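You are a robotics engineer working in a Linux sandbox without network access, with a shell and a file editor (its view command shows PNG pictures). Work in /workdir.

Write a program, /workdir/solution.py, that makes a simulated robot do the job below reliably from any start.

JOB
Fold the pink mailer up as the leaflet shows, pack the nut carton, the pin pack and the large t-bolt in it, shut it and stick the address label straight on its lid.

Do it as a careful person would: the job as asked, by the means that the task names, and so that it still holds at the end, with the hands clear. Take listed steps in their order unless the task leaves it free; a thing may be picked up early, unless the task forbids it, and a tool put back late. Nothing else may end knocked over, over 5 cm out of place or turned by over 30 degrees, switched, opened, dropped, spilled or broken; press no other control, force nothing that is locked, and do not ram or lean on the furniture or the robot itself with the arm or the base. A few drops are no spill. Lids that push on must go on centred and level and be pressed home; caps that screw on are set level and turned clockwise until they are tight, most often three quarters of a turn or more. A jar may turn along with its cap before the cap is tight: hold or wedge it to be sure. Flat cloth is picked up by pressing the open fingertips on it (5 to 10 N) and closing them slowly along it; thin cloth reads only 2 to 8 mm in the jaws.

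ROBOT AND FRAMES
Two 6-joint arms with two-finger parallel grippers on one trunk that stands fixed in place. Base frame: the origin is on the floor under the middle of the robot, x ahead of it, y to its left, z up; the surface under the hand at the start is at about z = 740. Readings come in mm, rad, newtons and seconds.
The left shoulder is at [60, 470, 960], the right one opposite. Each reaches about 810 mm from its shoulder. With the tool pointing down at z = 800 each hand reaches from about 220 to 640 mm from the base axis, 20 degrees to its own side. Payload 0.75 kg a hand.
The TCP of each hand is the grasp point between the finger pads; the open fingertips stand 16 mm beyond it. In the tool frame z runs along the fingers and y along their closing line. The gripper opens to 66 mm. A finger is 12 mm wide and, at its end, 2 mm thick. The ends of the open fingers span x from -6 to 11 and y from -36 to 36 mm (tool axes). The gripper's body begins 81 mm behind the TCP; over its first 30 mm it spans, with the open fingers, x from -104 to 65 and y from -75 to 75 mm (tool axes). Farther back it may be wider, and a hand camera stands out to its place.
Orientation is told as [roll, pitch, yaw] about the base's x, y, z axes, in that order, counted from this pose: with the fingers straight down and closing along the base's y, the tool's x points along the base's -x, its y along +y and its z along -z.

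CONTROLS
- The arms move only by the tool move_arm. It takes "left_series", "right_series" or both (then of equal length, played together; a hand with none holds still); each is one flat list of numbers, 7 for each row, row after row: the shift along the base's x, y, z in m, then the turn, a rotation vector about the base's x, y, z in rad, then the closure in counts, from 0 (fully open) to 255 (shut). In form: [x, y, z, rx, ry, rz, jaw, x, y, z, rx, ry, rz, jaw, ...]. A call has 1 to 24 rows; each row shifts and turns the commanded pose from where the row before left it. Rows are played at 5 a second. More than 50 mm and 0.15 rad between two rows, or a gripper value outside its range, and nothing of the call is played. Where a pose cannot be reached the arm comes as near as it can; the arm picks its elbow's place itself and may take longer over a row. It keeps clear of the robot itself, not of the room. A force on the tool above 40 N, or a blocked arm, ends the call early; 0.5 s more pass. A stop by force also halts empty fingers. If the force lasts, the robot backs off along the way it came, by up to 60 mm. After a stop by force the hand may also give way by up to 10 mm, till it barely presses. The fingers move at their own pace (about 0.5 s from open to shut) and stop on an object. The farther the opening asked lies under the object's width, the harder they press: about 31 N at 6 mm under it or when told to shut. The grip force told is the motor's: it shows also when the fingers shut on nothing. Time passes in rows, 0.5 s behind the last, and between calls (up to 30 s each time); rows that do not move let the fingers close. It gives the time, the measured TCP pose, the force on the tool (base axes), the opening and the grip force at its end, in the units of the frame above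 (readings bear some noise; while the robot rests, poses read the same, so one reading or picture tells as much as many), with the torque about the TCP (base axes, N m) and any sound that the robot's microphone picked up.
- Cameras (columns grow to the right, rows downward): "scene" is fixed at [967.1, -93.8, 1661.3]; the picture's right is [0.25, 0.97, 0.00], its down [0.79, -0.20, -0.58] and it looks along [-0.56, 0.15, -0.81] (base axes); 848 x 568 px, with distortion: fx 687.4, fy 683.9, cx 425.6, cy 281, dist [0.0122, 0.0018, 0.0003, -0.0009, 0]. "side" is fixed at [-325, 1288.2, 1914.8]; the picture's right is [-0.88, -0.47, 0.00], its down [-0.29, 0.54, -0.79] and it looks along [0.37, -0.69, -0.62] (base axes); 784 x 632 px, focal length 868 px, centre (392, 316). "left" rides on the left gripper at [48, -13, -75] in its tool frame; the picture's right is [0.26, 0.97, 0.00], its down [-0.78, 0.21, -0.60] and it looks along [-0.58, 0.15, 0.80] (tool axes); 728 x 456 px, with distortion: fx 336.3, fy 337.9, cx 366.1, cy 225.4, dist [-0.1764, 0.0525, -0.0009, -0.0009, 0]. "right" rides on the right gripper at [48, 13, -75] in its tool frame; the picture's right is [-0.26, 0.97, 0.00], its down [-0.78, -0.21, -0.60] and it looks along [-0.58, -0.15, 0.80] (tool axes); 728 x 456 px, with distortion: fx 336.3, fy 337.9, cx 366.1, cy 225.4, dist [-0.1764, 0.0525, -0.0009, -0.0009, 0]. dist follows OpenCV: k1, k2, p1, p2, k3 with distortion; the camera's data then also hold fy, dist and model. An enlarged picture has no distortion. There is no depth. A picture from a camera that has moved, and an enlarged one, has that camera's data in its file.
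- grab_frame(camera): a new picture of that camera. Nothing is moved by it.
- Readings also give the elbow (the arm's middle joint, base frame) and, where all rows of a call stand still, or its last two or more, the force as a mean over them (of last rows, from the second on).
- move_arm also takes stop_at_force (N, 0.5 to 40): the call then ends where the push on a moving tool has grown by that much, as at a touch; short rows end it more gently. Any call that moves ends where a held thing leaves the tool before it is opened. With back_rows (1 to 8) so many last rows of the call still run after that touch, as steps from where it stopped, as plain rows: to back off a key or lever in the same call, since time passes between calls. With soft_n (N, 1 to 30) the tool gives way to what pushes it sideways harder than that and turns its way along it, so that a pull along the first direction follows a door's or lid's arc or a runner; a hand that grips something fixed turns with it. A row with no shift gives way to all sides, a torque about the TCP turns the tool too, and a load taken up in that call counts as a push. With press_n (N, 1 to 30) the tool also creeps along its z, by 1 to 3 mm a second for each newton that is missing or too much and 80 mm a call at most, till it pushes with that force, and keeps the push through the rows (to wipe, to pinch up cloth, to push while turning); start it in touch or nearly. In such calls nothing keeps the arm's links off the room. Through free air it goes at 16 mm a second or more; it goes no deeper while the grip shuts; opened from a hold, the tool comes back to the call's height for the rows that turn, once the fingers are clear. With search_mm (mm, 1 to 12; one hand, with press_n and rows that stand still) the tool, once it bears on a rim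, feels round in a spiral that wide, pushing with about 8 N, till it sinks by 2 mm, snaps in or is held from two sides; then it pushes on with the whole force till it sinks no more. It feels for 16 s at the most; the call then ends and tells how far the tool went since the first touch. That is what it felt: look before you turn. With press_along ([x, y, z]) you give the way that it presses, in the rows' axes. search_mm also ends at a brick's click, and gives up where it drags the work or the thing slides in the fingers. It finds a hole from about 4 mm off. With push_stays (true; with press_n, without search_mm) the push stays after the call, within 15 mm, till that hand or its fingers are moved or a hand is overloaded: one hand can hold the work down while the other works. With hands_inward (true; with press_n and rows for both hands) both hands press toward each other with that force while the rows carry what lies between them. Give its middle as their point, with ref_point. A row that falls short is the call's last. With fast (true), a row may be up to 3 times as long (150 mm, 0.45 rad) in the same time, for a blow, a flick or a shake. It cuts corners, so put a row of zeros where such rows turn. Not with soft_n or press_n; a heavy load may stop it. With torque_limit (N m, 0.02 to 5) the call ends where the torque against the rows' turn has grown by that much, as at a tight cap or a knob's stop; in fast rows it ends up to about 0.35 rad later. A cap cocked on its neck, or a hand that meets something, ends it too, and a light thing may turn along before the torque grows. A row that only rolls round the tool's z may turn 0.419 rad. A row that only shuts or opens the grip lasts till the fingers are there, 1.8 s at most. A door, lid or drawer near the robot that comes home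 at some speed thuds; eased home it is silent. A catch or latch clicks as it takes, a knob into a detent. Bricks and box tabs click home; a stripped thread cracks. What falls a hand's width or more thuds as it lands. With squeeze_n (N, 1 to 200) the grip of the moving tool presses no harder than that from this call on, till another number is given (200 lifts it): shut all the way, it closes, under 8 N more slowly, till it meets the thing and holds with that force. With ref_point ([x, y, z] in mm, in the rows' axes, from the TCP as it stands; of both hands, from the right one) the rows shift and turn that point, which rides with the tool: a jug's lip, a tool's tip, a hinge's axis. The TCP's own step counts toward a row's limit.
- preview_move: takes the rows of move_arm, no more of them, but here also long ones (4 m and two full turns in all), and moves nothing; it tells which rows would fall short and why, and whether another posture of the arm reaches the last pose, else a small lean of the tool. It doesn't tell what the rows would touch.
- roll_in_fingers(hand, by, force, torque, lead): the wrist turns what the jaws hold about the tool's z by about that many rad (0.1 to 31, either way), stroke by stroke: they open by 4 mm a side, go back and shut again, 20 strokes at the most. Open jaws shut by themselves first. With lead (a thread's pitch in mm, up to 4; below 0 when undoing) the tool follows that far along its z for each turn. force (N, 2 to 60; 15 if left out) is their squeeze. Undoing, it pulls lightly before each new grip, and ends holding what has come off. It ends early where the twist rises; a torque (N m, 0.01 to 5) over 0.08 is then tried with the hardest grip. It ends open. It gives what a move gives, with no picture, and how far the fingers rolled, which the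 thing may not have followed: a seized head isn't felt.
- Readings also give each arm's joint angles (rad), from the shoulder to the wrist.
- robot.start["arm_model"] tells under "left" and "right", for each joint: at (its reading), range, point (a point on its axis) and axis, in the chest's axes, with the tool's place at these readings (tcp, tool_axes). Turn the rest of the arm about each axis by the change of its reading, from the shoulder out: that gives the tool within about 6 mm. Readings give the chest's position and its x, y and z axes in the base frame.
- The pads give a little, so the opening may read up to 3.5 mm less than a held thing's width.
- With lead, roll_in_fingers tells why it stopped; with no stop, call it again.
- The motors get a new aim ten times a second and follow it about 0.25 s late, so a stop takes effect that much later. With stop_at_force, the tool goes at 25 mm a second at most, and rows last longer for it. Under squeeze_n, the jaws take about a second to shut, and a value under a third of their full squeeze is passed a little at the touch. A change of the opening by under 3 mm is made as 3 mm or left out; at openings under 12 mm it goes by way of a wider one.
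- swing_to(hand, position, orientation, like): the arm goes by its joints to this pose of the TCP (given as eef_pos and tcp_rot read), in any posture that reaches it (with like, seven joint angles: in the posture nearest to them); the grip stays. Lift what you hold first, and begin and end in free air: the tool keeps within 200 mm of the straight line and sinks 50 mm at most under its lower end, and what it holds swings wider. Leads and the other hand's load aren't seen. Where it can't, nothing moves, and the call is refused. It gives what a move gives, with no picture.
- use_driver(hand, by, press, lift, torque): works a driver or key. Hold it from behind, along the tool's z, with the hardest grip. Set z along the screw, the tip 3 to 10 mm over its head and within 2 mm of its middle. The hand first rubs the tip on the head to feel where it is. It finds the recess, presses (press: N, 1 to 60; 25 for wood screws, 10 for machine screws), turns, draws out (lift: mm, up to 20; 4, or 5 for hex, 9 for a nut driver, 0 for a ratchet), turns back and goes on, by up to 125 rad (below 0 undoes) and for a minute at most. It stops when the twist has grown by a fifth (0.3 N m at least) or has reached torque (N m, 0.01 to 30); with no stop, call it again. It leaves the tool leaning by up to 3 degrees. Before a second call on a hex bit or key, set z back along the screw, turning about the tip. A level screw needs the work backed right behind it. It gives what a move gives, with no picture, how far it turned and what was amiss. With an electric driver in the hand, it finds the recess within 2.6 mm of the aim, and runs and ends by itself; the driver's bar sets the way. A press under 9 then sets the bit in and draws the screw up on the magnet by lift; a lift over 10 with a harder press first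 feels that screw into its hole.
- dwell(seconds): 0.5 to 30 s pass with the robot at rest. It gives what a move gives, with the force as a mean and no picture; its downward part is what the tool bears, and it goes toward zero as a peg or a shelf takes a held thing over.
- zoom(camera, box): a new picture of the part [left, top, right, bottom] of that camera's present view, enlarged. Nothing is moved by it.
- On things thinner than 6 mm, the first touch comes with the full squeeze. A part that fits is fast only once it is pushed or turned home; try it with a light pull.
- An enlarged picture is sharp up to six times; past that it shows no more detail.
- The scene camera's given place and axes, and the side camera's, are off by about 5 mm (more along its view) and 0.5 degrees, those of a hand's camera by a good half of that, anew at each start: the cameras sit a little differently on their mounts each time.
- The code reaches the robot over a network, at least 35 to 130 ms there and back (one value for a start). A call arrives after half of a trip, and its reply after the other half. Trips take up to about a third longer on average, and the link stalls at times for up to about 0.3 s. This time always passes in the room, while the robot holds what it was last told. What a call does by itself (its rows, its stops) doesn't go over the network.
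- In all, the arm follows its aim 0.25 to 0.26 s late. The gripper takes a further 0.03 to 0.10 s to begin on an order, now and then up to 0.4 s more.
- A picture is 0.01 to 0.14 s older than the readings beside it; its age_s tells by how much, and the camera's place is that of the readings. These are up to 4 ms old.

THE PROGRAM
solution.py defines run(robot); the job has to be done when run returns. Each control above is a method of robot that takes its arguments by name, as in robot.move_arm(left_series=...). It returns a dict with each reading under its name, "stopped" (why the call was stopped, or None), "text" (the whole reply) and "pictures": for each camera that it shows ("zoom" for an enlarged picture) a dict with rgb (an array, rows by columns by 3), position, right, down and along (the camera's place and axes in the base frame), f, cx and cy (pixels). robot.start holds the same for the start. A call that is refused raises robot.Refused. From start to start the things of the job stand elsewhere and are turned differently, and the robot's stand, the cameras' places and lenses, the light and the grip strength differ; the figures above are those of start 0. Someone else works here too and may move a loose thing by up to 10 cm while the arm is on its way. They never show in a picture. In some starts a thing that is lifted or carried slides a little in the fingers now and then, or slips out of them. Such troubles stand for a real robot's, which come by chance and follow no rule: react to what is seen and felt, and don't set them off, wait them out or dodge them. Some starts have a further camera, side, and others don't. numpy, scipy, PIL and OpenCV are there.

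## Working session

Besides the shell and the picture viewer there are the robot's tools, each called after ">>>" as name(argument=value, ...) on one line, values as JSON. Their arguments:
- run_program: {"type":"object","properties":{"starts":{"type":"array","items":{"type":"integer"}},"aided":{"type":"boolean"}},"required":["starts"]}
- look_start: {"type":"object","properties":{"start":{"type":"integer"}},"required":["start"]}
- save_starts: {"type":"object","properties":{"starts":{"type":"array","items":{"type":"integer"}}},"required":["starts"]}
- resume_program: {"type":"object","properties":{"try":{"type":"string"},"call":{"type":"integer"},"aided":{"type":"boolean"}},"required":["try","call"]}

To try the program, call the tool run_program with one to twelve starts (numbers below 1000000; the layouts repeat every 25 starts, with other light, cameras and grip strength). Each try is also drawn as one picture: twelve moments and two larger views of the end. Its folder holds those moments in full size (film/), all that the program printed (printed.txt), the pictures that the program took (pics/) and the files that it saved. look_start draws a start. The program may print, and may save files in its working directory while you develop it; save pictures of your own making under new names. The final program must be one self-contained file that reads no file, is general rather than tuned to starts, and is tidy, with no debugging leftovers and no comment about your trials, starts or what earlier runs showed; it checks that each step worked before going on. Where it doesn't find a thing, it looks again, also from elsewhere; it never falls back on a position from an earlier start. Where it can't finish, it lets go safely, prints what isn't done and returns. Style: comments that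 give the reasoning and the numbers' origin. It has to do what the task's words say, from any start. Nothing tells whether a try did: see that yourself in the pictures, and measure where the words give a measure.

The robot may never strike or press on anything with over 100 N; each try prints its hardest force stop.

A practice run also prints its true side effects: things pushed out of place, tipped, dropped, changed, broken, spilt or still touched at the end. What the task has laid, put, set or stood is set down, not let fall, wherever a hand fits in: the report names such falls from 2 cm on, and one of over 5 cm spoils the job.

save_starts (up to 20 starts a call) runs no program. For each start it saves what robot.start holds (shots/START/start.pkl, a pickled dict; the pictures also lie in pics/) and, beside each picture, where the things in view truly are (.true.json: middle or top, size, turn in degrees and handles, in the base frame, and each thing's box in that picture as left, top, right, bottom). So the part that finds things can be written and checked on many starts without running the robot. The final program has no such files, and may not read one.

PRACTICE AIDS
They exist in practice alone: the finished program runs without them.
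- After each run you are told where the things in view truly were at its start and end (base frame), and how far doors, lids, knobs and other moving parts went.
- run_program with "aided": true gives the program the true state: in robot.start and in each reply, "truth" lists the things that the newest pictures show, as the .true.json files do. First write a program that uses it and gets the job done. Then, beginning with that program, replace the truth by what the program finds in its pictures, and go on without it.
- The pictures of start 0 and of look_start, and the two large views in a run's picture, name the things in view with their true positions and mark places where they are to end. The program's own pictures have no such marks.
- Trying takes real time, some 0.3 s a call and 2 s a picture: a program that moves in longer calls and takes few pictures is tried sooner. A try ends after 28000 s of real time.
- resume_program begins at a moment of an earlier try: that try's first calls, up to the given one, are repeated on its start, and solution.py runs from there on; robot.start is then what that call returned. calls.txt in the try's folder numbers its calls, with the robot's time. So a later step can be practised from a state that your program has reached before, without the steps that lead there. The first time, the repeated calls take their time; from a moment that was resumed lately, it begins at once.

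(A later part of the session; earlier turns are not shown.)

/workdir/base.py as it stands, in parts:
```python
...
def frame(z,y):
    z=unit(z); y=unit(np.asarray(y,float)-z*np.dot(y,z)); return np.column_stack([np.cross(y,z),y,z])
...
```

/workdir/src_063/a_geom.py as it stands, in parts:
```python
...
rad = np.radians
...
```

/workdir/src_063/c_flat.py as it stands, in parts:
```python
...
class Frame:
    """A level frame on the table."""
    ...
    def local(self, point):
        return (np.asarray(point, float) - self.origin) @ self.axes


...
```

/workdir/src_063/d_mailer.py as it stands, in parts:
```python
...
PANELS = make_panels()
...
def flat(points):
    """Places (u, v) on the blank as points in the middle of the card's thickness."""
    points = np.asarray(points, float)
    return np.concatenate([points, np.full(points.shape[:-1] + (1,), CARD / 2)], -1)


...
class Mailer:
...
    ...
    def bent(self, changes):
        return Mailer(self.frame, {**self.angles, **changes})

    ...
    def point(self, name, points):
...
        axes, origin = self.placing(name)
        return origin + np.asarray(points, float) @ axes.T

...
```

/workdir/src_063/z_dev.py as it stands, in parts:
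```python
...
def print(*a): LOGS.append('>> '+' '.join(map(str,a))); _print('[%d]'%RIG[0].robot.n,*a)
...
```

View /workdir/runs/063_start74/film.png

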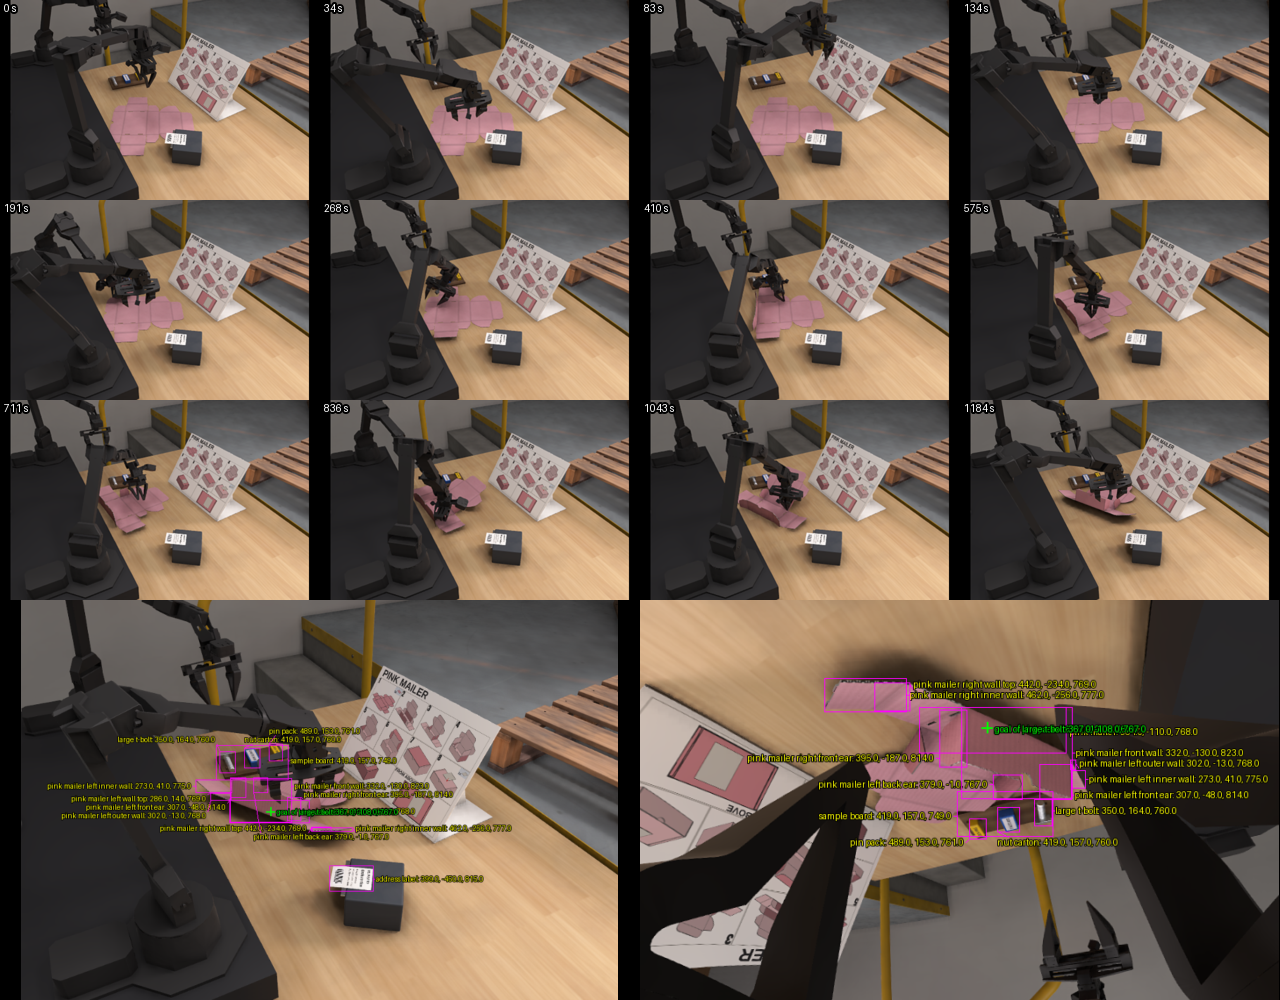

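```bash
cd /workdir && sed -n 1,405p src/f_fold.py
```

```text
# ---------------------------------------------------------------------------------------------
# Folding. Each stroke is a function from an option (where to take hold, how to turn the hand) to
# waypoints. The planner chooses the option, and the same waypoints are then played.
# A hold has options(hand), stroke(hand, option), take and release; see Press.
# ---------------------------------------------------------------------------------------------
def leaning_axes(lean, closing):
    """Tool axes with the hand's body leaning over by the level vector `lean` (its length in rad)."""
    return tool_axes(-turn(cross(UP, lean)) @ UP, closing)


def axes_across(closing, sideways, flip):
    """Tool axes for fingers that close exactly along `closing` and point as far down as that lets
    them, then swung by `sideways` about that line. flip (+1 or -1) is one of the two ways round."""
    closing = unit(closing)
    level = unit(cross(UP, closing))
    return tool_axes(cross(level, closing) * np.cos(sideways) - level * np.sin(sideways), flip * closing)


def finger_way(point, axes, finger, opening, order=None, push=(0, 0, 0)):
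    """The waypoint that sets the lower corner of one fingertip (+1 or -1 along the tool's y) at a point."""
    corner = axes[:, 1] * finger * opening / 2 - axes[:, 0] * 5.5 * np.clip(axes[2, 0] / 0.05, -1, 1)
    return Way(point - corner, axes, jaw_for(opening if order is None else order), push, cross(corner, push))


def pair_way(first, second, sideways, flip, order=None, push=(0, 0, 0)):
    """The waypoint that sets the two fingertips at two points."""
    opening = np.linalg.norm(first - second)
    return Way((first + second) / 2, axes_across(first - second, sideways, flip),
               jaw_for(opening if order is None else order), push)


def backed_off(way, by):
    """The waypoint so many mm higher."""
    return Way(way.tip + by * UP, way.axes, way.jaw)


def swings(most, step=0.2):
    """Options (cost, (sideways, flip)) for axes_across; upright is cheapest."""
    return [(s * s, (s, flip)) for s in np.arange(-most, most + 0.01, step) for flip in (1, -1)]


def on_own_side(*spots):
    """Spots (u, v) for the left hand, and their mirror images for the right."""
    return {hand: [(u, v * s) for u, v in spots] for hand, s in SIDE.items()}


class Press:
    """Holds the mailer by pressing shut fingertips on the flat card, at one of the spots (u, v) that
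    are given for the hand that holds."""

    def __init__(self, mailer, spots, force=20, height=CARD):
        self.mailer, self.spots, self.force, self.height = mailer, spots, force, height
        self.touched = [] if height == CARD else list(PANELS)[1:]

    def options(self, hand):
        return [(0.15 * i + 0.6 * lean ** 2 + 0.2 * bearing ** 2, (spot, lean, bearing, yaw))
                for i, spot in enumerate(self.spots[hand]) for lean in (0.15, 0.35, 0.55, 0.75)
                for bearing in (-0.9, -0.45, 0, 0.45, 0.9) for yaw in np.arange(8) * np.pi / 4]

    def stroke(self, hand, option):
        spot, lean, bearing, yaw = option
        point = self.mailer.frame(*spot, self.height)
        toward = about_z(bearing) @ unit((shoulder(hand) - point) * (1, 1, 0))
        way = finger_way(point, leaning_axes(lean * toward, about_z(yaw) @ toward), 0, 0)
        return [backed_off(way, 40), way]

    def take(self, rig, hand, way):
        rig.move({hand: backed_off(way, 6)}, step=15)
        rig.settle([hand], 2.5, 1)
        rig.move({hand: [way, Way(push=-self.force * UP)]}, step=4, free=False, rest=1)

    def release(self, rig, hand):
        way = rig[hand].goal
        rig.move({hand: [Way(), backed_off(way, 8)]}, step=4, free=False)
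        rig.move({hand: backed_off(way, 40)})


class Pinch:
    """Holds the mailer by pinching a standing panel at one of the spots (u, v) and pressing it down."""
    force = 12

    def __init__(self, mailer, name, spots, opening=30, touched=(), centre=None):
        self.mailer, self.name, self.spots, self.opening = mailer, name, spots, opening
        self.touched, self.centre = [name, *touched], centre

    def options(self, hand):
        return [(0.15 * i + 0.6 * cost, (spot, swing)) for i, spot in enumerate(self.spots) for cost, swing in swings(0.8, 0.1)]

    def stroke(self, hand, option):
        spot, swing = option
        normal = self.mailer.placing(self.name)[0][:, 2]
        way = Way(self.mailer.point(self.name, flat(spot)), axes_across(normal, *swing), jaw_for(self.opening))
        return [backed_off(way, by) for by in (55, 36, 18, 0)]

    def take(self, rig, hand, way):
        rig.move({hand: way}, step=12, squeeze_n=30)
        rig.settle([hand], 1.5, 2)
        rig.move({hand: [Way(jaw=SHUT)] * 5}, free=False)
        bear(rig, hand, way.tip if self.centre is None else self.centre, self.force)

    def release(self, rig, hand):
        let_go(rig, hand, self.opening)


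def with_holder(rig, hands, mailer, name, options, stroke, hold, angles, touched=()):
    """Plans a stroke of one of the hands that takes a panel through the given angles, sets the other
    hand on the mailer and brings the first to the stroke's start. Gives that hand and its option."""
    card, rest = mailer.cloud(), mailer.cloud([*family(name), *hold.touched, *touched])
    swept = np.vstack([mailer.bent({name: a}).cloud(hold.touched) for a in angles])
    grips = {h: Stroke(rig, h, hold.options(h), functools.partial(hold.stroke, h), swept) for h in map(other_hand, hands)}
    hand, work, grip = best_pair(rig, [Stroke(rig, h, options, stroke, rest) for h in hands], grips, name)
    holder = other_hand(hand)
    if min(p.gap_to_arm(posed_now(rig[hand])) for p in grip.poses) < 30:
        go_home(rig, hand, card)
    travel(rig, holder, grip.poses[0].q, grip.poses[0].way.jaw, card)
    hold.take(rig, holder, grip.poses[-1].way)
    travel(rig, hand, work.poses[0].q, work.poses[0].way.jaw, card)
    return hand, work.option


class Crease:
    """Places in the plane across a crease that lies on the table, at a distance `along` it."""

    def __init__(self, mailer, name, along=0.0):
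        _, point, out, _ = PANELS[name]
        self.out = mailer.frame.way(*out, 0)
        self.line = cross(UP, self.out)
        self.origin = mailer.frame(flat(point)) + along * self.line

    def ray(self, angle):
        """The direction in which the panel points at an angle."""
        return self.out * np.cos(rad(angle)) + UP * np.sin(rad(angle))

    def at(self, angle, radius):
        return self.origin + radius * self.ray(angle)


def felt_height(rig, hand, point, way):
    """Presses the fingertip that a waypoint has at a point down there, and tells how much too high it reads."""
    rig.move({hand: [backed_off(way, 5), way]}, step=8, free=False, rest=2)
    tip, axes = rig[hand].pose()
    rig.move({hand: backed_off(way, 6)}, step=8, free=False)
    return (tip + axes @ way.axes.T @ (point - way.tip) - point)[2]


def come_off(rig, hand, mailer, way, finger, crease):
    """Lifts the hand from a waypoint. A fingertip that was pressed hard can be stuck in the card and
    take it along. It is then set down again and prised out by rocking it from side to side."""
    point = way.tip + finger * way.axes[:, 1] * opening_at(way.jaw) / 2
    lifted = Mailer(Frame(*mailer.frame.origin[:2], mailer.frame.yaw, TABLE + 65), mailer.angles)
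    for rock in (0.25, 0.35, 0.45, None):
        rig.move({hand: backed_off(way, 70)})
        sight = rig.real and Sight(rig.look(hand), point)
        if not sight or sight.overlap(mailer) > sight.overlap(lifted):
            return
        rig.check(rock, 'the mailer sticks to a finger')
        spins = [turn(by * rock * crease.out) for by in (0, 1, -1, 0)]
        rig.move({hand: backed_off(way, 15)}, step=15)
        rig.move({hand: [Way(point + (3 + 6 * rock) * UP + spin @ (way.tip - point), spin @ way.axes) for spin in spins]},
                 step=8, free=False)


def pinch_lift(rig, mailer, name, length, places, behind, end, squeeze):
    """Raises a panel that lies flat. One finger presses the card down just behind the crease, the
    other closes on the cut edge, and the hand rolls over the first with the edge stuck to the second.
    length: from the crease to that edge; places: along the crease; behind: from the crease to the first
    finger; end: the angle to lift to, where the edge is about to slip off."""
    # The first finger holds by friction, so it has to press well over the squeeze.
    press = min(1.8 * squeeze, 18) * -UP

    def ways(option, shift=np.zeros(3), level=0.0):
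        along, (sideways, flip) = option
        crease = Crease(mailer, name, along)
        pivot = crease.at(0, -behind) + CARD / 2 * UP

        def way(tilt, opening, order=None, push=(0, 0, 0)):
            return finger_way(pivot + shift, axes_across(crease.ray(tilt + level), sideways, flip), -flip, opening, order, push)

        # The outer finger stands a card's thickness lower, and bears 4 N.
        tilt, order = -np.degrees(CARD / 66), length + behind - 15
        rest, standing, closed = way(tilt, 66), way(tilt, 66, 66, press), way(tilt, length + behind, order, press)
        for w in standing, closed:
            w.push, w.twist = w.push - 4 * UP, w.twist + cross(33 * crease.out, -4 * UP)
        lift = []
        for angle in np.r_[0, 2, np.arange(5, end + 1, 5)]:
            edge = crease.at(angle, length) - pivot
            tilt, span = np.degrees(np.arctan2(edge[2], edge @ crease.out)) - 0.7, np.linalg.norm(edge)
            lift.append(way(tilt, span, order, press))
        release = [way(tilt, span + 4, None, press)] * 3 + [way(tilt, span + 4), backed_off(way(tilt, span + 4), 12)]
        return [backed_off(rest, 45), backed_off(rest, 5)], [rest, standing], [closed] * 5, lift, release

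    def stroke(option):
        land, down, _, lift, release = ways(option)
        return [land[0], down[0], lift[len(lift) // 2], release[-1]]

    # Swung farther over, a fingertip meets the edge with its very corner only, and rides over it.
    options = [(0.1 * i + 5 * cost, (along, swing)) for i, along in enumerate(places) for cost, swing in swings(0.5, 0.1)
               if Crease(mailer, name, along).at(0, 66)[0] > rig.room.edge + 12]
    card = mailer.cloud()
    hand, plan = best_hand(rig, SIDE, options, stroke, mailer.cloud(leave_out=[name]), name)
    along, swing = plan.option
    crease = Crease(mailer, name, along)
    go_home(rig, other_hand(hand), card)
    travel(rig, hand, plan.poses[0].q, OPEN, card)
    rig.move({hand: backed_off(plan.poses[1].way, 12)}, step=12, squeeze_n=squeeze)
    # Both fingers have to bear, which takes a hand that is level to a degree. So each feels its ground first.
    outer, inner = (felt_height(rig, hand, point, finger_way(point, axes_across(crease.ray(-5 * finger), *swing),
                                                             finger * swing[1], 66, push=-12 * UP))
                    for finger, point in ((1, crease.at(0, 40) + CARD / 2 * UP), (-1, crease.at(0, -behind - 2) + CARD / 2 * UP)))
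    rig.check(max(abs(outer), abs(inner)) < 7, f'the {name} does not lie where it should')
    for shift in (0, 2, 4):
        land, down, close, lift, release = ways(plan.option, shift * crease.out + inner * UP, np.degrees((outer - inner) / 66))
        rig.move({hand: land[1]}, step=12)
        rig.settle([hand])
        rig.move({hand: down}, step=3, free=False, rest=1)
        rig.move({hand: close}, free=False)
        if not rig.real or rig[hand].opening > length + behind - 8:
            break
        # The outer finger stood on the card and has missed its edge.
        rig.move({hand: [Way(), backed_off(close[0], 6), land[1]]}, step=4, free=False, rest=2)
    else:
        raise Trouble(f'the fingers miss the edge of the {name}')
    rig.move({hand: lift}, step=4, free=False, rest=5)
    rig.move({hand: release}, step=6, free=False)
    come_off(rig, hand, mailer, release[-2], -swing[1], crease)


def sweep(rig, mailer, name, places, hold, path, angles, turn_at, seconds):
    """Pushes a raised panel over with the inner face of the trailing finger. path(crease) gives
    (place of that fingertip, opening, lean of the hand, push)."""
    def ways(option):
        along, (sideways, flip) = option
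        crease = Crease(mailer, name, along)
        return [finger_way(point, axes_across(crease.ray(-lean), sideways, flip), flip, opening, push=push)
                for point, opening, lean, push in path(crease)]

    def stroke(option):
        way = ways(option)
        return [backed_off(way[0], 45), *way[::3], backed_off(way[-1], 30)]

    options = [(0.1 * i + 2 * cost, (along, swing)) for i, along in enumerate(places) for cost, swing in swings(0.6)]
    hand, option = with_holder(rig, SIDE, mailer, name, options, stroke, hold, angles)
    way = ways(option)
    rig.move({hand: way[0]}, step=12)
    rig.settle([hand], 1.5, 2)
    rig.move({hand: way[1:turn_at]}, step=12, free=False)
    if seconds:
        rig.wait(seconds)
    rig.move({hand: way[turn_at:]}, step=16, free=False)
    rig.move({hand: backed_off(way[-1], 45)})
    hold.release(rig, other_hand(hand))


def fold_over(rig, mailer, name, length, places, spots, end, seconds, inset=12):
    """Folds a raised panel right over, since a crease keeps only about half of its bend."""
    start = mailer.angles[name]
    depth = min(inset, length * np.sin(rad(start)) - 3)

    def path(crease):
        # The finger comes down outside the edge, pushes it up and over, and leads the panel back as it springs.
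        yield crease.at(start, length) - depth * UP + 7 * crease.out, 66, 10, np.zeros(3)
        for a in np.r_[start, start, start + 3, np.linspace(start + 8, 90, 9)]:
            yield (crease.at(a, length) - np.interp(a, (start, 70), (depth, inset)) * UP, np.interp(a, (50, 90), (66, 30)),
                   np.interp(a, (50, 90), (10, 3)), -np.interp(a, (15, 30, 70), (5.5, 4, 1)) * crease.out)
        for a in np.linspace(100, end, 8):
            yield (crease.at(a, length - inset) + np.interp(a, (120, 180), (0, CARD * 1.5)) * UP, 24, 3,
                   np.interp(a, (160, 178), (length / 25, 4)) * crease.ray(a + 90))
        for a in np.linspace(end, 75, 6):
            yield crease.at(a, length - inset) + CARD * 1.5 * UP, np.interp(a, (75, 110), (36, 24)), 3, np.zeros(3)

    sweep(rig, mailer, name, places, Press(mailer, spots), path, np.linspace(start, end, 5), 21, seconds)


def fold_front(rig, mailer):
    """Held for some seconds, a crease keeps 0.59 of its bend. This one has to keep 86 to 91 degrees, or
    the side walls cannot be rolled in. If it came out short before, it is folded that much farther."""
    angle = mailer.angles['front']
    end = 150 + (min(88 - angle, 6) / 0.59 if angle > 70 else 0)
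    fold_over(rig, mailer, 'front', 58.3, (-35, 35, -55, 55, -70, 70), on_own_side((22, 20), (22, 50)), end, 8)


def fold_back_ear(rig, side, mailer):
    """Folded flat, an ear comes back to a right angle."""
    # A side wall holds down only the ear next to it.
    spots = on_own_side((80, 20), (30, 20), (30, 50))
    spots[side] += on_own_side((30, 110), (-30, 125))[side]
    fold_over(rig, mailer, side + ' back ear', 49, (0,), spots, 178, 0.5, inset=10)


def fold_front_ear(rig, hand, mailer):
    """One finger stays outside the standing front wall while the other swings round the corner and
    pinches the ear against the wall's inside."""
    s, name = SIDE[hand], hand + ' front ear'
    mailer = mailer.bent({'front': 82})

    def place(inward, beyond):
        return mailer.point('front', (-53.5 - 31, s * (83.7 + beyond), CARD / 2 + inward))

    behind = 40 * np.sin(rad(min(mailer.angles[name], 0))) - 23
    # The two fingertips, each as (inward from the wall, beyond the ear's crease).
    pairs = [((behind, 30), (-22, -32)), ((0, 30), (-20, -28)), ((18, 22), (-16, -26)), ((28, 6), (-12, -26)),
             ((27, -11), (-7, -26)), ((17, -23), (-3, -26)), ((8, -26), (-1, -26))]

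    def ways(option):
        lean, flip = option
        level = [pair_way(place(*a), place(*b), 0, flip) for a, b in pairs]
        return [Way(w.tip, turn(cross(UP, lean * mailer.frame.way(0, s, 0))) @ w.axes, w.jaw) for w in level]

    def stroke(option):
        way = ways(option)
        return [backed_off(way[0], 45), *way[::2], backed_off(way[-1], 45)]

    hold = Pinch(mailer.bent({'front': 80}), 'front', [(-101, -v * s) for v in (44, 54)], 24)
    options = [(lean + 4 * lean ** 2, (lean, flip)) for lean in (0, 0.1, 0.2, 0.3, 0.4) for flip in (1, -1)]
    way = ways(with_holder(rig, [hand], mailer, name, options, stroke, hold, (0, 90))[1])
    rig.move({hand: way[0]}, step=15, squeeze_n=20)
    rig.move({hand: way[1:] + [Way(jaw=SHUT)] * 5}, step=14, free=False)
    rig.move({hand: way[-1:1:-1]}, step=16, free=False)
    rig.move({hand: backed_off(way[2], 45)})
    hold.release(rig, other_hand(hand))


def ear_way(mailer, hand, angle, lean, flip, jaw=SHUT):
    """The waypoint for a grip on a back ear with the back wall at an angle; lean is toward the front."""
    name = hand + ' back ear'
    point = mailer.bent({'back': angle}).point(name, flat((53.5 + 40, SIDE[hand] * (83.7 + 22))))
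    return Way(point, axes_across(mailer.frame.way(0, 1, 0), rad(lean), flip), jaw)


def raise_back(rig, hand, mailer, keep=False):
    """Takes the back wall up by its ear, till it stays half up or, with `keep`, till the hand holds it
    upright. The hand has to turn with the wall and cannot turn a whole right angle, so it takes the
    wall part of the way, lets it set and grips anew."""
    def ways(option):
        first, last, flip = option
        start = mailer.angles['back']
        return [ear_way(mailer, hand, start + by, first + by, flip) for by in np.linspace(0, last - first, 9)]

    def stroke(option):
        way = ways(option)
        return [Way(way[0].tip - 55 * way[0].axes[:, 2], way[0].axes, jaw_for(26)), *way[::2]]

    hold, holder = Press(mailer, on_own_side((-10, 110), (-10, 30), (-25, 130))), other_hand(hand)
    for stage in range(6):
        rest = 90 - mailer.angles['back']
        spans = {rest} if keep and rest < 56 else {min(span, rest) for span in (64, 52, 42)}
        options = [(0.05 * (max(spans) - span) + (span < rest) + 0.02 * abs(50 - last), (last - span, last, flip))
                   for span in spans for last in (60, 54, 44, 34) for flip in (1, -1) if last - span > -15]
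        if stage == 0:
            option = with_holder(rig, [hand], mailer, 'back', options, stroke, hold, (90 - rest, 60, 90))[1]
        else:
            _, plan = best_hand(rig, [hand], options, stroke, mailer.cloud(family('back')), 'back', [posed_now(rig[holder])])
            travel(rig, hand, plan.poses[0].q, plan.poses[0].way.jaw, mailer.cloud())
            option = plan.option
        way, span = ways(option), option[1] - option[0]
        rig.move({hand: Way(way[0].tip, way[0].axes, jaw_for(26))}, step=14, squeeze_n=40)
        rig.settle([hand], 1.2, 2)
        rig.move({hand: [Way(jaw=SHUT)] * 5}, free=False)
        rig.move({hand: way[1:]}, step=14, free=False)
        if keep and span > rest - 0.1:
            bear(rig, hand, mailer.frame(45, 40 * SIDE[hand], 0), 10)
            hold.release(rig, holder)
            return mailer.bent({'back': 86})
        # A crease takes its set in some seconds. Led back, the wall does not snap out of the fingers.
        rig.wait(6)
        # It then keeps a good half of its bend.
        kept = 0.52 * (90 - rest + span)
        back = ear_way(mailer, hand, kept + 8, option[1] - 0.92 * kept + 8, option[2])
        rig.move({hand: [w for w, a in zip(way, np.linspace(90 - rest, 90 - rest + span, 9)) if a > kept + 8][::-1] + [back]},
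                 step=14, free=False)
        let_go(rig, hand, away=-55 * back.axes[:, 2])
        mailer = survey(rig, mailer.bent({'back': kept}), {'back': (0, 75)}, [hand], twice=False)
        # Below some 35 degrees the lid would tip the blank over backward.
        if not keep and mailer.angles['back'] > 39:
            return hold.release(rig, holder)
    raise Trouble('the back wall does not stay up')


def form_box(rig, hand, mailer):
    """One hand holds the back wall up while the other rolls its side in and then holds that."""
    other = other_hand(hand)
    mailer = close_side(rig, other, survey(rig, raise_back(rig, hand, mailer, keep=True), STANDING, [other]), True)
    let_go(rig, hand)
    close_side(rig, hand, survey(rig, mailer, STANDING, [hand]), False)
    for each in SIDE:
        let_go(rig, each)


# The ranges of the angles that are in doubt while a hand holds the back wall up.
STANDING = {'back': (75, 93), 'lid': (-12, 3)}


def right_back(rig, holder, mailer):
    """A side closes only on a back wall at 83 to 90 degrees. Leaning out, the wall holds its ear too high;
    leaning in, it is in the way itself. The hand that holds it is moved to put that right."""
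    if 83 < mailer.angles['back'] < 89.5:
        return mailer
    way, crease = rig[holder].goal, Crease(mailer, 'back')
    bend = turn(rad(mailer.angles['back'] - 86) * crease.line)
    tip = crease.origin + bend @ (way.tip - crease.origin)
    rig.move({holder: Way(tip, bend @ way.axes, None, way.push, way.twist)}, free=False, rest=2)
    return mailer.bent({'back': 86})
```

```bash
cd /workdir && cat src/d_mailer.py | sed -n 1,99p; sed -n 105,170p src/d_see.py; grep -n "def survey" -B22 -A48 src/e_view.py
```

```text
# ---------------------------------------------------------------------------------------------
# The mailer as a tree of flat panels, measured on pictures of the blank. The angles of panels are
# in degrees: 0 where a panel lies flat with its parent, and 90 in the finished box.
# ---------------------------------------------------------------------------------------------
def mirrored(half):
    return half + [(u, -v) for u, v in half[::-1]]


def make_panels():
    """name: (parent, point on the crease, direction from the crease outward, outline)"""
    panels = {
        'base': (None, (0, 0), (1, 0), mirrored([(-53.5, 85.5), (53.5, 85.5)])),
        'front': ('base', (-53.5, 0), (-1, 0), mirrored([(-101.3, 0.1), (-104.4, 7.4), (-111.8, 10.5), (-111.8, 83.7),
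                                                         (-53.5, 83.7)])),
        'back': ('base', (53.5, 0), (1, 0), mirrored([(53.5, 83.7), (111.5, 83.7)])),
        'lid': ('back', (111.5, 0), (1, 0), mirrored([(111.5, 77.5), (215.5, 77.5)])),
        'flap': ('lid', (215.5, 0), (1, 0), mirrored([(215.5, 73.5), (246.5, 73.5), (255, 71.8), (262, 67),
                                                      (266.8, 60), (268.5, 51.5)]))}
    ear = [(56, 83.7), (56, 128.7), (60, 132.7), (94.5, 132.7), (108.8, 107), (110, 83.7)]
    for side, s in SIDE.items():
        for name, parent, u, v, outline in (
                ('front ear', 'front', -78, 83.7, [(-u, v) for u, v in ear]),
                ('back ear', 'back', 78, 83.7, ear),
                ('outer', 'base', 0, 85.5, [(-54.7, 85.5), (-54.7, 143), (54.7, 143), (54.7, 85.5)]),
                ('top', side + ' outer', 0, 143, [(-52, 143), (-51.5, 148), (51.5, 148), (52, 143)]),
                ('inner', side + ' top', 0, 148, [(-51.5, 148), (-48.3, 204.8), (48.3, 204.8), (51.5, 148)]),
                ('wing', 'lid', 175, 77.5, [(113, 77.5), (113.5, 80), (116.5, 92), (124, 103.5), (134, 113),
                                            (145, 120.5), (157, 127.3), (193.7, 127.3), (211.5, 77.5)])):
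            panels[f'{side} {name}'] = (parent, (u, s * v), (0, s), [(u, s * v) for u, v in outline])
    return panels


PANELS = make_panels()
BOX_TOP = 58.5  # the height of the shut lid


def family(name):
    """A panel and all that hang on it."""
    return [name] + [kin for child, panel in PANELS.items() if panel[0] == name for kin in family(child)]


def along_lines(corners, step, closed=True):
    """Points about `step` apart along the lines between the corners."""
    corners = np.asarray(corners, float)
    ends = zip(corners, np.roll(corners, -1, 0) if closed else corners[1:])
    return np.vstack([np.linspace(a, b, int(np.linalg.norm(b - a) / step) + 1, endpoint=False) for a, b in ends])


def flat(points):
    """Places (u, v) on the blank as points in the middle of the card's thickness."""
    points = np.asarray(points, float)
    return np.concatenate([points, np.full(points.shape[:-1] + (1,), CARD / 2)], -1)


def inside(outline, step, margin):
    """A grid of places that lie within an outline by the margin at least."""
    outline = np.array(outline, np.float32)
    low, high = outline.min(0) + margin, outline.max(0) - margin
    us, vs = (np.linspace(a, b, max(int((b - a) / step), 0) + 2) for a, b in zip(low, high))
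    return np.reshape([(u, v) for u in us for v in vs if cv2.pointPolygonTest(outline, (u, v), True) > margin - 0.1], (-1, 2))


RIMS = {name: flat(np.vstack([along_lines(panel[3], 12), inside(panel[3], 22, 17)])) for name, panel in PANELS.items()}


class Mailer:
    """The frame of the base on the table, and the angle of each panel."""

    def __init__(self, frame, angles=None):
        self.frame = frame
        self.angles = dict(angles or dict.fromkeys(PANELS, 0.0))
        self.placings = {'base': (frame.axes, frame.origin)}

    def bent(self, changes):
        return Mailer(self.frame, {**self.angles, **changes})

    def is_boxed(self):
        return min(self.angles[side + ' outer'] for side in SIDE) > 80

    def placing(self, name):
        """Rotation and shift that take a panel from the flat blank to where it is."""
        if name not in self.placings:
            parent, point, (u, v), _ = PANELS[name]
            axes, origin = self.placing(parent)
            bend, point = turn(vec(v, -u, 0) * rad(self.angles[name])), vec(*point, CARD / 2)
            self.placings[name] = axes @ bend, origin + axes @ (point - bend @ point)
        return self.placings[name]

    def point(self, name, points):
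        """Where points that are given on the flat blank are, if they belong to that panel."""
        axes, origin = self.placing(name)
        return origin + np.asarray(points, float) @ axes.T

    def cloud(self, leave_out=()):
        """Points on the rims of the panels, as far as they stand up from the table."""
        points = np.vstack([self.point(name, RIMS[name]) for name in PANELS if name not in leave_out])
        return points[points[:, 2] > TABLE + 5]

    def score(self, mailer, blur, once=False):
        """With `once`, pieces that fall on one another share their edge. Else a panel would gain by
        hiding edge-on behind another."""
        length, sharp, places = self.edges(mailer, blur)
        if once:
            length = length / ((1 - cdist(places, places) / 4).clip(0) @ length / 4).clip(1)
        return 0.25 * self.overlap(mailer) + length @ (sharp - 0.15)


def moved(mailer, x):
    """The mailer shifted by x[0] and x[1] and turned by x[2], which is in mm at a radius of 100 mm."""
    return Mailer(Frame(*(mailer.frame.origin[:2] + x[:2]), mailer.frame.yaw + x[2] / 100), mailer.angles)


def climb(score, count, step, fine):
    """Where a score of `count` numbers is highest, from zeros on."""
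    simplex = step * np.vstack([np.zeros(count), np.eye(count)])
    return minimize(lambda x: -score(x), simplex[0], method='Nelder-Mead',
                    options=dict(initial_simplex=simplex, xatol=fine, fatol=np.inf, maxfev=40 * count)).x


def fit_mailer(cameras, mailer, loose, lost=False):
    """The mailer as the pictures show it, and the prepared pictures. `loose` gives the range of each angle
    that is not known. If it is `lost`, it is also looked for at other turns."""
    sights = [Sight(camera, mailer.frame(0, 0, 40)) for camera in cameras]
    # The box may hold the items or bear the label.
    for sight in sights if mailer.is_boxed() else ():
        sight.excuse(mailer.frame(block_rims((-45, -66, 2), (45, 66, 59), 200)))

    def score(m, blur=1.6, once=True):
        # A panel that is hidden is taken to be where it is expected.
        surprise = sum(abs(m.angles[name] - mailer.angles[name]) for name in loose)
        return sum(sight.score(m, blur, once) for sight in sights) - 0.08 * surprise

    def scan(m):
        for name, (low, high) in loose.items():
            m = max((m.bent({name: a}) for a in np.arange(low, high + 0.1, 3)), key=score)
        return m

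    def cover(m, step):
        return moved(m, climb(lambda x: sum(sight.overlap(moved(m, x)) for sight in sights), 3, step, 1.5))

    def polish(m, blur):
        def varied(x):
            return moved(m, x).bent({name: np.clip(m.angles[name] + by, *loose[name]) for name, by in zip(loose, x[3:])})
        return varied(climb(lambda x: score(varied(x), blur, False), 3 + len(loose), 1.5 * blur, 0.3))

    # Either it is about where it was, or it has been shifted.
    starts = [mailer] + [moved(mailer, vec(0, 0, by)) for by in (-45, 45) if lost]
    guesses = [scan(mailer)] + [scan(cover(scan(cover(m, 20)), 4)) for m in starts]
    return polish(max((polish(m, 1.6) for m in guesses), key=score), 0.8), sights


def rough_blank(cameras):
    """The flat blank, wherever it lies before the robot, and the share of it that is seen pink."""
    sights = [Sight(camera, vec(350, 0, TABLE)) for camera in cameras]

    def overlap(m):
        return sum(sight.overlap(m) for sight in sights)

    guesses = [Mailer(Frame(330, y, yaw)) for y in (-180, 0, 180) for yaw in (-1.2, -0.6, 0, 0.6, 1.2)]
    blank = max((moved(m, climb(lambda x: overlap(moved(m, x)), 3, 30, 3)) for m in guesses), key=overlap)
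    return blank.frame, max(sight.share(blank) for sight in sights)
95-            continue
96-        blank, misfit = fit_arms(rig, taken, blank)
97-        for arm in rig.arms.values():
98-            arm.goal = Way(*arm.pose(), OPEN)
99-        # Pictures that do not agree mean that the blank was moved between them.
100-        if np.percentile(misfit, 80) < 12:
101-            set_lookouts(rig, blank)
102-            return Mailer(blank), [View(rig[hand].true_camera(told, state)) for hand, state, told, *_ in taken]
103-    raise Trouble('the pictures of the mailer do not agree')
104-
105-
106-def insist(rig, hand, move):
107-    """Makes a move through free air, and makes it again from higher up if it is stopped."""
108-    for _ in range(3 * rig.real):
109-        try:
110-            return move()
111-        except Trouble as trouble:
112-            print(trouble)
113-            withdraw(rig, [hand])
114-    move()
115-
116-
117:def survey(rig, mailer, loose, hands=SIDE, twice=True):
118-    """Takes the hands to their lookouts and gives the mailer as they see it; see fit_mailer."""
119-    # A right fit has a share of about 0.9. A poor one is tried again with wider pictures; as glare can
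120-    # spoil any fit, less is asked of each further one.
121-    for attempt, wanted in enumerate((0.75, 0.7, 0.65, 0.55, 0.45)):
122-        for hand in hands:
123-            insist(rig, hand, lambda: go_home(rig, hand, mailer.cloud()))
124-        if not rig.real:
125-            return mailer
126-        states = [mailer] + [mailer.bent({name: a}) for name, angles in loose.items() for a in angles]
127-        corners = np.vstack([state.point(*each) for state in states for each in zip(PANELS, CORNERS)])
128-        points = around(corners, 15 + 100 * attempt)
129-        cameras = [rig.look_at(hand, points) for hand in hands]
130-        if len(hands) == 1 and twice:
131-            # One view leaves the distance in doubt, so the hand goes round to the front for a second.
132-            hand, spin = hands[0], about_z(0.75 * SIDE[hands[0]])
133-            tip, axes = rig[hand].pose(rig[hand].lookout)
134-            tip = mailer.frame.origin + spin @ (tip - mailer.frame.origin) + 30 * UP
135-            travel(rig, hand, reach_toward(rig[hand], np.maximum(tip, (215, -999, 0)), spin @ axes), card=mailer.cloud())
136-            cameras.append(rig.look_at(hand, points))
137-        seen, sights = fit_mailer(cameras, mailer, loose, lost=attempt > 0)
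138-        shift, mailer = np.linalg.norm(seen.frame.origin - mailer.frame.origin), seen
139-        # A mailer that has shifted far may be cut off in the enlarged pictures, so they are taken again.
140-        shares = [sight.share(seen) for sight in sights]
141-        if shift < 20 and np.mean(shares) > wanted and min(shares) > wanted - 0.2:
142-            return seen
143-        set_lookouts(rig, seen.frame)
144-    raise Trouble('the mailer does not look as it should')
145-
146-
147-# Places that the cameras are aimed at to search the table, each hand's own side first.
148-SEARCH_AIMS = [(350, 290), (620, 130), (260, 250), (480, 330), (330, 30)]
149-
150-
151-def support(rig, mailer, point):
152-    """The level on which an item at this point lies."""
153-    board = rig.room.frames.get(BOARD)
154-    if board and (np.abs(board.local(point)[:2]) < (60, 95)).all():
155-        return TABLE + 12
156-    return TABLE + CARD * in_box(mailer, point)
157-
158-
159-def in_box(mailer, point):
160-    """Tells whether a point lies over the floor of the box, which is 103 by 160 mm inside."""
161-    return (np.abs(mailer.frame.local(point)[:2]) < (50, 78)).all()
162-
163-
164-def stands_alone(thing, views, frame):
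165-    """Tells whether a thing's colours end where the thing does, as those of a rail or the floor do not."""
```

```bash
cd /workdir && for s in 56 62 63 64 68 53 57; do echo "=== $s"; grep -E "back=|== raise|== form|== fold the (left|right) front" runs/063_start$s/log.txt | cut -c1-110 | head -12; done; for r in runs/062_start*; do echo $r; grep -E " back=" $r/log.txt | head -4 | sed -e 's/.*\(back=[0-9/?]*\).*/\1/' | tr '\n' ' '; echo; done
```

```text
=== 56
 268 == raise the back 1
 286  546s seen (329.0 -14.8 -17.1) back=15 sh [0.97]
 299  578s seen (330.1 -14.2 -16.7) back=29 sh [0.98]
 312  612s seen (331.9 -14.2 -16.1) back=42 sh [0.98]
 318  620s seen (330.7 -13.0 -15.7) back=41 sh [0.96, 0.97]
 337 == fold the left front ear 1
 358 == fold the right front ear 1
 379 == form the box 1
 396  805s seen (390.6 -8.5 -5.6) back=87 lid=0 sh [0.95, 0.93]
 408  838s seen (391.4 -9.1 -6.3) lo=38 li=18 back=89 lid=-2 sh [0.91, 0.92]
 435  904s seen (391.1 -4.6 -6.9) back=86 lid=-2 sh [0.96, 0.95]
 449  944s seen (393.2 -3.5 -6.8) ro=42 ri=22 back=86 lid=-2 sh [0.93, 0.95]
=== 62
 253 == raise the back 1
 271  503s seen (321.0 22.5 -21.2) back=21 sh [0.96]
 284  533s seen (322.3 22.7 -21.3) back=35 sh [0.97]
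 297  566s seen (324.1 22.6 -21.3) back=45 sh [0.97]
 303  574s seen (322.2 23.0 -21.0) back=43 sh [0.97, 0.96]
 360 == fold the left front ear 1
 381 == fold the right front ear 1
 402 == form the box 1
 420  805s seen (395.2 5.2 -2.0) back=86 lid=2 sh [0.96, 0.95]
 434  845s seen (395.0 5.0 -2.7) ro=34 ri=23 back=86 lid=3 sh [0.92, 0.95]
 457  901s seen (394.6 1.2 -2.3) back=88 lid=2 sh [0.94, 0.94]
 470  936s seen (395.6 0.6 -2.4) lo=38 li=13 back=90 lid=0 sh [0.89, 0.89]
=== 63
 316 == raise the back 1
 334  659s seen (294.2 -124.2 -11.2) back=22 sh [0.96]
 348  691s seen (296.2 -124.6 -10.6) back=35 sh [0.95]
 362  725s seen (297.1 -123.5 -10.0) back=43 sh [0.96]
 368  732s seen (296.1 -123.7 -9.8) back=44 sh [0.95, 0.95]
 405 == fold the left front ear 1
 425 == fold the right front ear 1
 446 == fold the right front ear 2
 521 == form the box 1
 539 1127s seen (369.2 -107.3 -29.1) back=85 lid=2 sh [0.94, 0.89]
 552 1160s seen (369.6 -106.4 -29.7) lo=47 li=18 back=84 lid=3 sh [0.91, 0.89]
 576 1221s seen (370.3 -103.0 -30.3) back=83 lid=3 sh [0.95, 0.95]
=== 64
 486 == raise the back 1
 504 1001s seen (318.8 -73.3 0.2) back=21 sh [0.98]
 517 1033s seen (320.9 -73.2 0.2) back=40 sh [0.98]
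 523 1042s seen (321.2 -73.7 0.0) back=40 sh [0.98, 0.98]
 561 == fold the left front ear 1
 580 == fold the right front ear 1
 601 == form the box 1
 619 1241s seen (397.8 -109.3 21.6) back=86 lid=3 sh [0.95, 0.96]
 632 1276s seen (395.8 -110.8 22.3) lo=0 li=21 back=85 lid=3 sh [0.94, 0.96]
 645 1313s seen (397.2 -114.7 23.3) lo=45 li=13 back=84 lid=3 sh [0.8, 0.94]
 666 1364s seen (393.9 -109.3 24.1) back=86 lid=3 sh [0.97, 0.89]
 679 1400s seen (394.1 -107.5 23.6) ro=45 ri=21 back=86 lid=3 sh [0.96, 0.87]
=== 68
 491 == raise the back 1
 507  930s seen (369.3 -82.2 -34.5) back=21 sh [0.98]
 521  966s seen (369.3 -82.2 -34.2) back=41 sh [0.98]
 527  973s seen (369.0 -81.0 -34.1) back=41 sh [0.97, 0.98]
 584 == fold the left front ear 1
 605 == fold the right front ear 1
 624 == form the box 1
 642 1209s seen (436.1 -14.6 -41.2) back=85 lid=1 sh [0.94, 0.74]
 656 1247s seen (433.5 -16.1 -41.6) lo=41 li=20 back=84 lid=3 sh [0.93, 0.79]
 681 1304s seen (436.7 -14.2 -42.0) back=87 lid=0 sh [0.97, 0.96]
 694 1341s seen (437.7 -13.4 -42.6) ro=39 ri=23 back=88 lid=0 sh [0.95, 0.96]
=== 53
 283 == raise the back 1
 301  552s seen (349.1 -13.2 -15.0) back=22 sh [0.97]
 314  582s seen (349.5 -13.4 -14.5) back=35 sh [0.97]
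 327  614s seen (349.8 -13.3 -14.1) back=44 sh [0.97]
 333  622s seen (350.1 -12.8 -14.1) back=42 sh [0.97, 0.97]
 352 == fold the left front ear 1
 376 == fold the left front ear 2
 397 == fold the right front ear 1
 418 == form the box 1
 436  829s seen (386.5 -15.8 -8.0) back=90 lid=-2 sh [0.95, 0.95]
 448  862s seen (387.1 -17.2 -7.6) lo=3 li=18 back=90 lid=-2 sh [0.95, 0.96]
 461  898s seen (386.9 -17.1 -7.2) lo=48 li=22 back=89 lid=0 sh [0.93, 0.94]
=== 57
 316 == raise the back 1
 334  627s seen (343.2 2.3 -14.3) back=21 sh [0.97]
 347  657s seen (343.1 2.3 -14.2) back=34 sh [0.97]
 360  690s seen (345.0 2.3 -13.8) back=44 sh [0.97]
 366  698s seen (343.4 5.0 -14.0) back=44 sh [0.96, 0.98]
 385 == fold the left front ear 1
 404 == fold the right front ear 1
 425 == form the box 1
 443  858s seen (381.2 -11.8 -7.0) back=86 lid=3 sh [0.96, 0.96]
 457  899s seen (380.4 -12.6 -7.1) ro=42 ri=20 back=86 lid=3 sh [0.9, 0.94]
 480  959s seen (380.1 -17.6 -7.0) back=87 lid=3 sh [0.96, 0.95]
 492  993s seen (380.8 -20.3 -7.4) lo=38 li=19 back=87 lid=3 sh [0.92, 0.95]
runs/062_start37
back=21/21 back=34/33 back=44/44 back=43/? 
runs/062_start40
back=21/21 back=35/34 back=44/44 back=43/? 
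runs/062_start42
back=28/28 back=45/44 back=44/? back=88/90 
runs/062_start44
back=22/21 back=35/34 back=43/44 back=43/? 
runs/062_start45
back=21/21 back=34/34 back=44/44 back=43/? 
runs/062_start46
back=21/21 back=34/34 back=44/44 back=44/? 
runs/062_start47
back=22/21 back=34/34 back=45/44 back=42/? 
runs/062_start49
back=21/21 back=28/28 back=33/33 back=36/35 
```

```bash
cd /workdir && cat st.py; cat > t_com.py <<'EOF'
from st import *
def com(M):
    tot=0; s=np.zeros(3)
    for n,p in PANELS.items():
        m=cv2.moments(np.array(p[3],np.float32)); a=m['m00']; s+=a*M.point(n,flat((m['m10']/a,m['m01']/a))); tot+=a
    return M.frame.local(s/tot)
B=Mailer(Frame(0,0,0)).bent({'left inner':16,'right inner':18,'left back ear':92,'right back ear':92})
for fr,ear in ((88,-12),(78,93),(88,93),(72,93)):
    print(fr,ear,[(b,round(53.5-com(B.bent({'front':fr,'left front ear':ear,'right front ear':ear,'back':b}))[0],1)) for b in (20,25,30,33,36,39,42,45,50)])
for b in (30,36,40,44):
    c=com(B.bent({'front':78,'left front ear':93,'right front ear':93,'back':b}))-(53.5,0,0); print(b,c,'tipped u',c[0]*np.cos(rad(b))+c[2]*np.sin(rad(b)),'balance at',np.degrees(np.arctan2(-c[0],c[2])))
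EOF
python t_com.py
```

```text
"""load a saved state offline: rig,M=load('052_start1',164)"""
from feas import *
def load(tr,call):
    st=pickle.loads(pickle.load(open(sorted(glob.glob(f'/workdir/runs/{tr}*/states.pkl'),key=len)[0],'rb'))[call]); rig=Rig(Robot())
    for h,d in st['arms'].items():
        for k,v in d.items():
            if k=='goal': w=Way(); w.__dict__.update(v); v=w
            setattr(rig[h],k,v)
    T={t.name:t for t in(BOARD,FEEDER,*ITEMS)}
    rig.room=Room({T[n]:Frame(*f) for n,f in st['frames'].items()},np.unpackbits(st['clutter']).reshape(CELLS.shape[:2]),np.unpackbits(st['table']).reshape(CELLS.shape[:2]) if 'table' in st else np.uint8(CELLS[...,0]>st['edge']))
    return rig,Mailer(Frame(*st['M'][0]),st['M'][1])
ALL=lambda:creasing_steps()+forming_steps()+packing_steps()+shutting_steps()
def why(rig,M,what,act=0,n=6,limit=60):
    _b=Stroke.best; N=[0]
    def best(s,others=(),count=1,lim=HOPELESS,**k):
        r=_b(s,others,count,k.get('limit',lim))
        if N[0]<n:
            N[0]+=1; lib.HOPELESS=limit; s.known={}; b=_b(s,others,2,limit); lib.HOPELESS=HOPELESS
            if not b: print(s.hand,'no reach',len(s.options))
            for c in b:
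                P=c.poses; I=lambda x:np.array(x).astype(int)
                print(s.hand,'pair' if others else 'solo',np.round(np.hstack(c.option),2).tolist(),'%.1f'%c.cost,'q4 %.2f q2 %.2f q3 %.1f q5 %.2f'%(min(p.q[4] for p in P),min(p.q[2] for p in P),max(abs(p.q[3]) for p in P),max(abs(p.q[5]) for p in P)),'tab',int(min(p.points[36:,2].min() for p in P)-TABLE),'room',I([p.gap_to(rig.room.points) for p in P]).min(),'card',I([p.gap_to(s.card) for p in P]).min(),'arm',I([min([p.gap_to_arm(x) for x in others] or [50]) for p in P]).min(),'bel',int(min(believed_gap(s.hand,p.q) for p in P)))
        return r
    Stroke.best=best; r=Rehearsal(rig,M.frame,HOPELESS)
    try: [s for s in ALL() if s.what==what][0].acts[act](r,M); print('cost',r.cost)
    except Trouble as e:
        import traceback; print(e,[f.name+':%d'%f.lineno for f in traceback.extract_tb(e.__traceback__)][1:])
    Stroke.best=_b
88 -12 [(20, np.float64(-2.3)), (25, np.float64(-0.8)), (30, np.float64(1.0)), (33, np.float64(2.3)), (36, np.float64(3.6)), (39, np.float64(5.0)), (42, np.float64(6.5)), (45, np.float64(8.1)), (50, np.float64(10.9))]
78 93 [(20, np.float64(-2.9)), (25, np.float64(-1.4)), (30, np.float64(0.5)), (33, np.float64(1.7)), (36, np.float64(3.0)), (39, np.float64(4.4)), (42, np.float64(5.9)), (45, np.float64(7.5)), (50, np.float64(10.3))]
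88 93 [(20, np.float64(-3.6)), (25, np.float64(-2.1)), (30, np.float64(-0.3)), (33, np.float64(1.0)), (36, np.float64(2.3)), (39, np.float64(3.7)), (42, np.float64(5.2)), (45, np.float64(6.8)), (50, np.float64(9.6))]
72 93 [(20, np.float64(-2.4)), (25, np.float64(-0.9)), (30, np.float64(0.9)), (33, np.float64(2.1)), (36, np.float64(3.4)), (39, np.float64(4.8)), (42, np.float64(6.3)), (45, np.float64(7.9)), (50, np.float64(10.8))]
30 [-0.5  0.  28.2] tipped u 13.696188954309198 balance at 0.924385084858127
36 [-3.   0.  31.9] tipped u 16.31843840981143 balance at 5.367233741443429
40 [-4.9  0.  34.2] tipped u 18.23039924869475 balance at 8.152048658432857
44 [-7.   0.  36.4] tipped u 20.262619786737975 balance at 10.830708849908627
```

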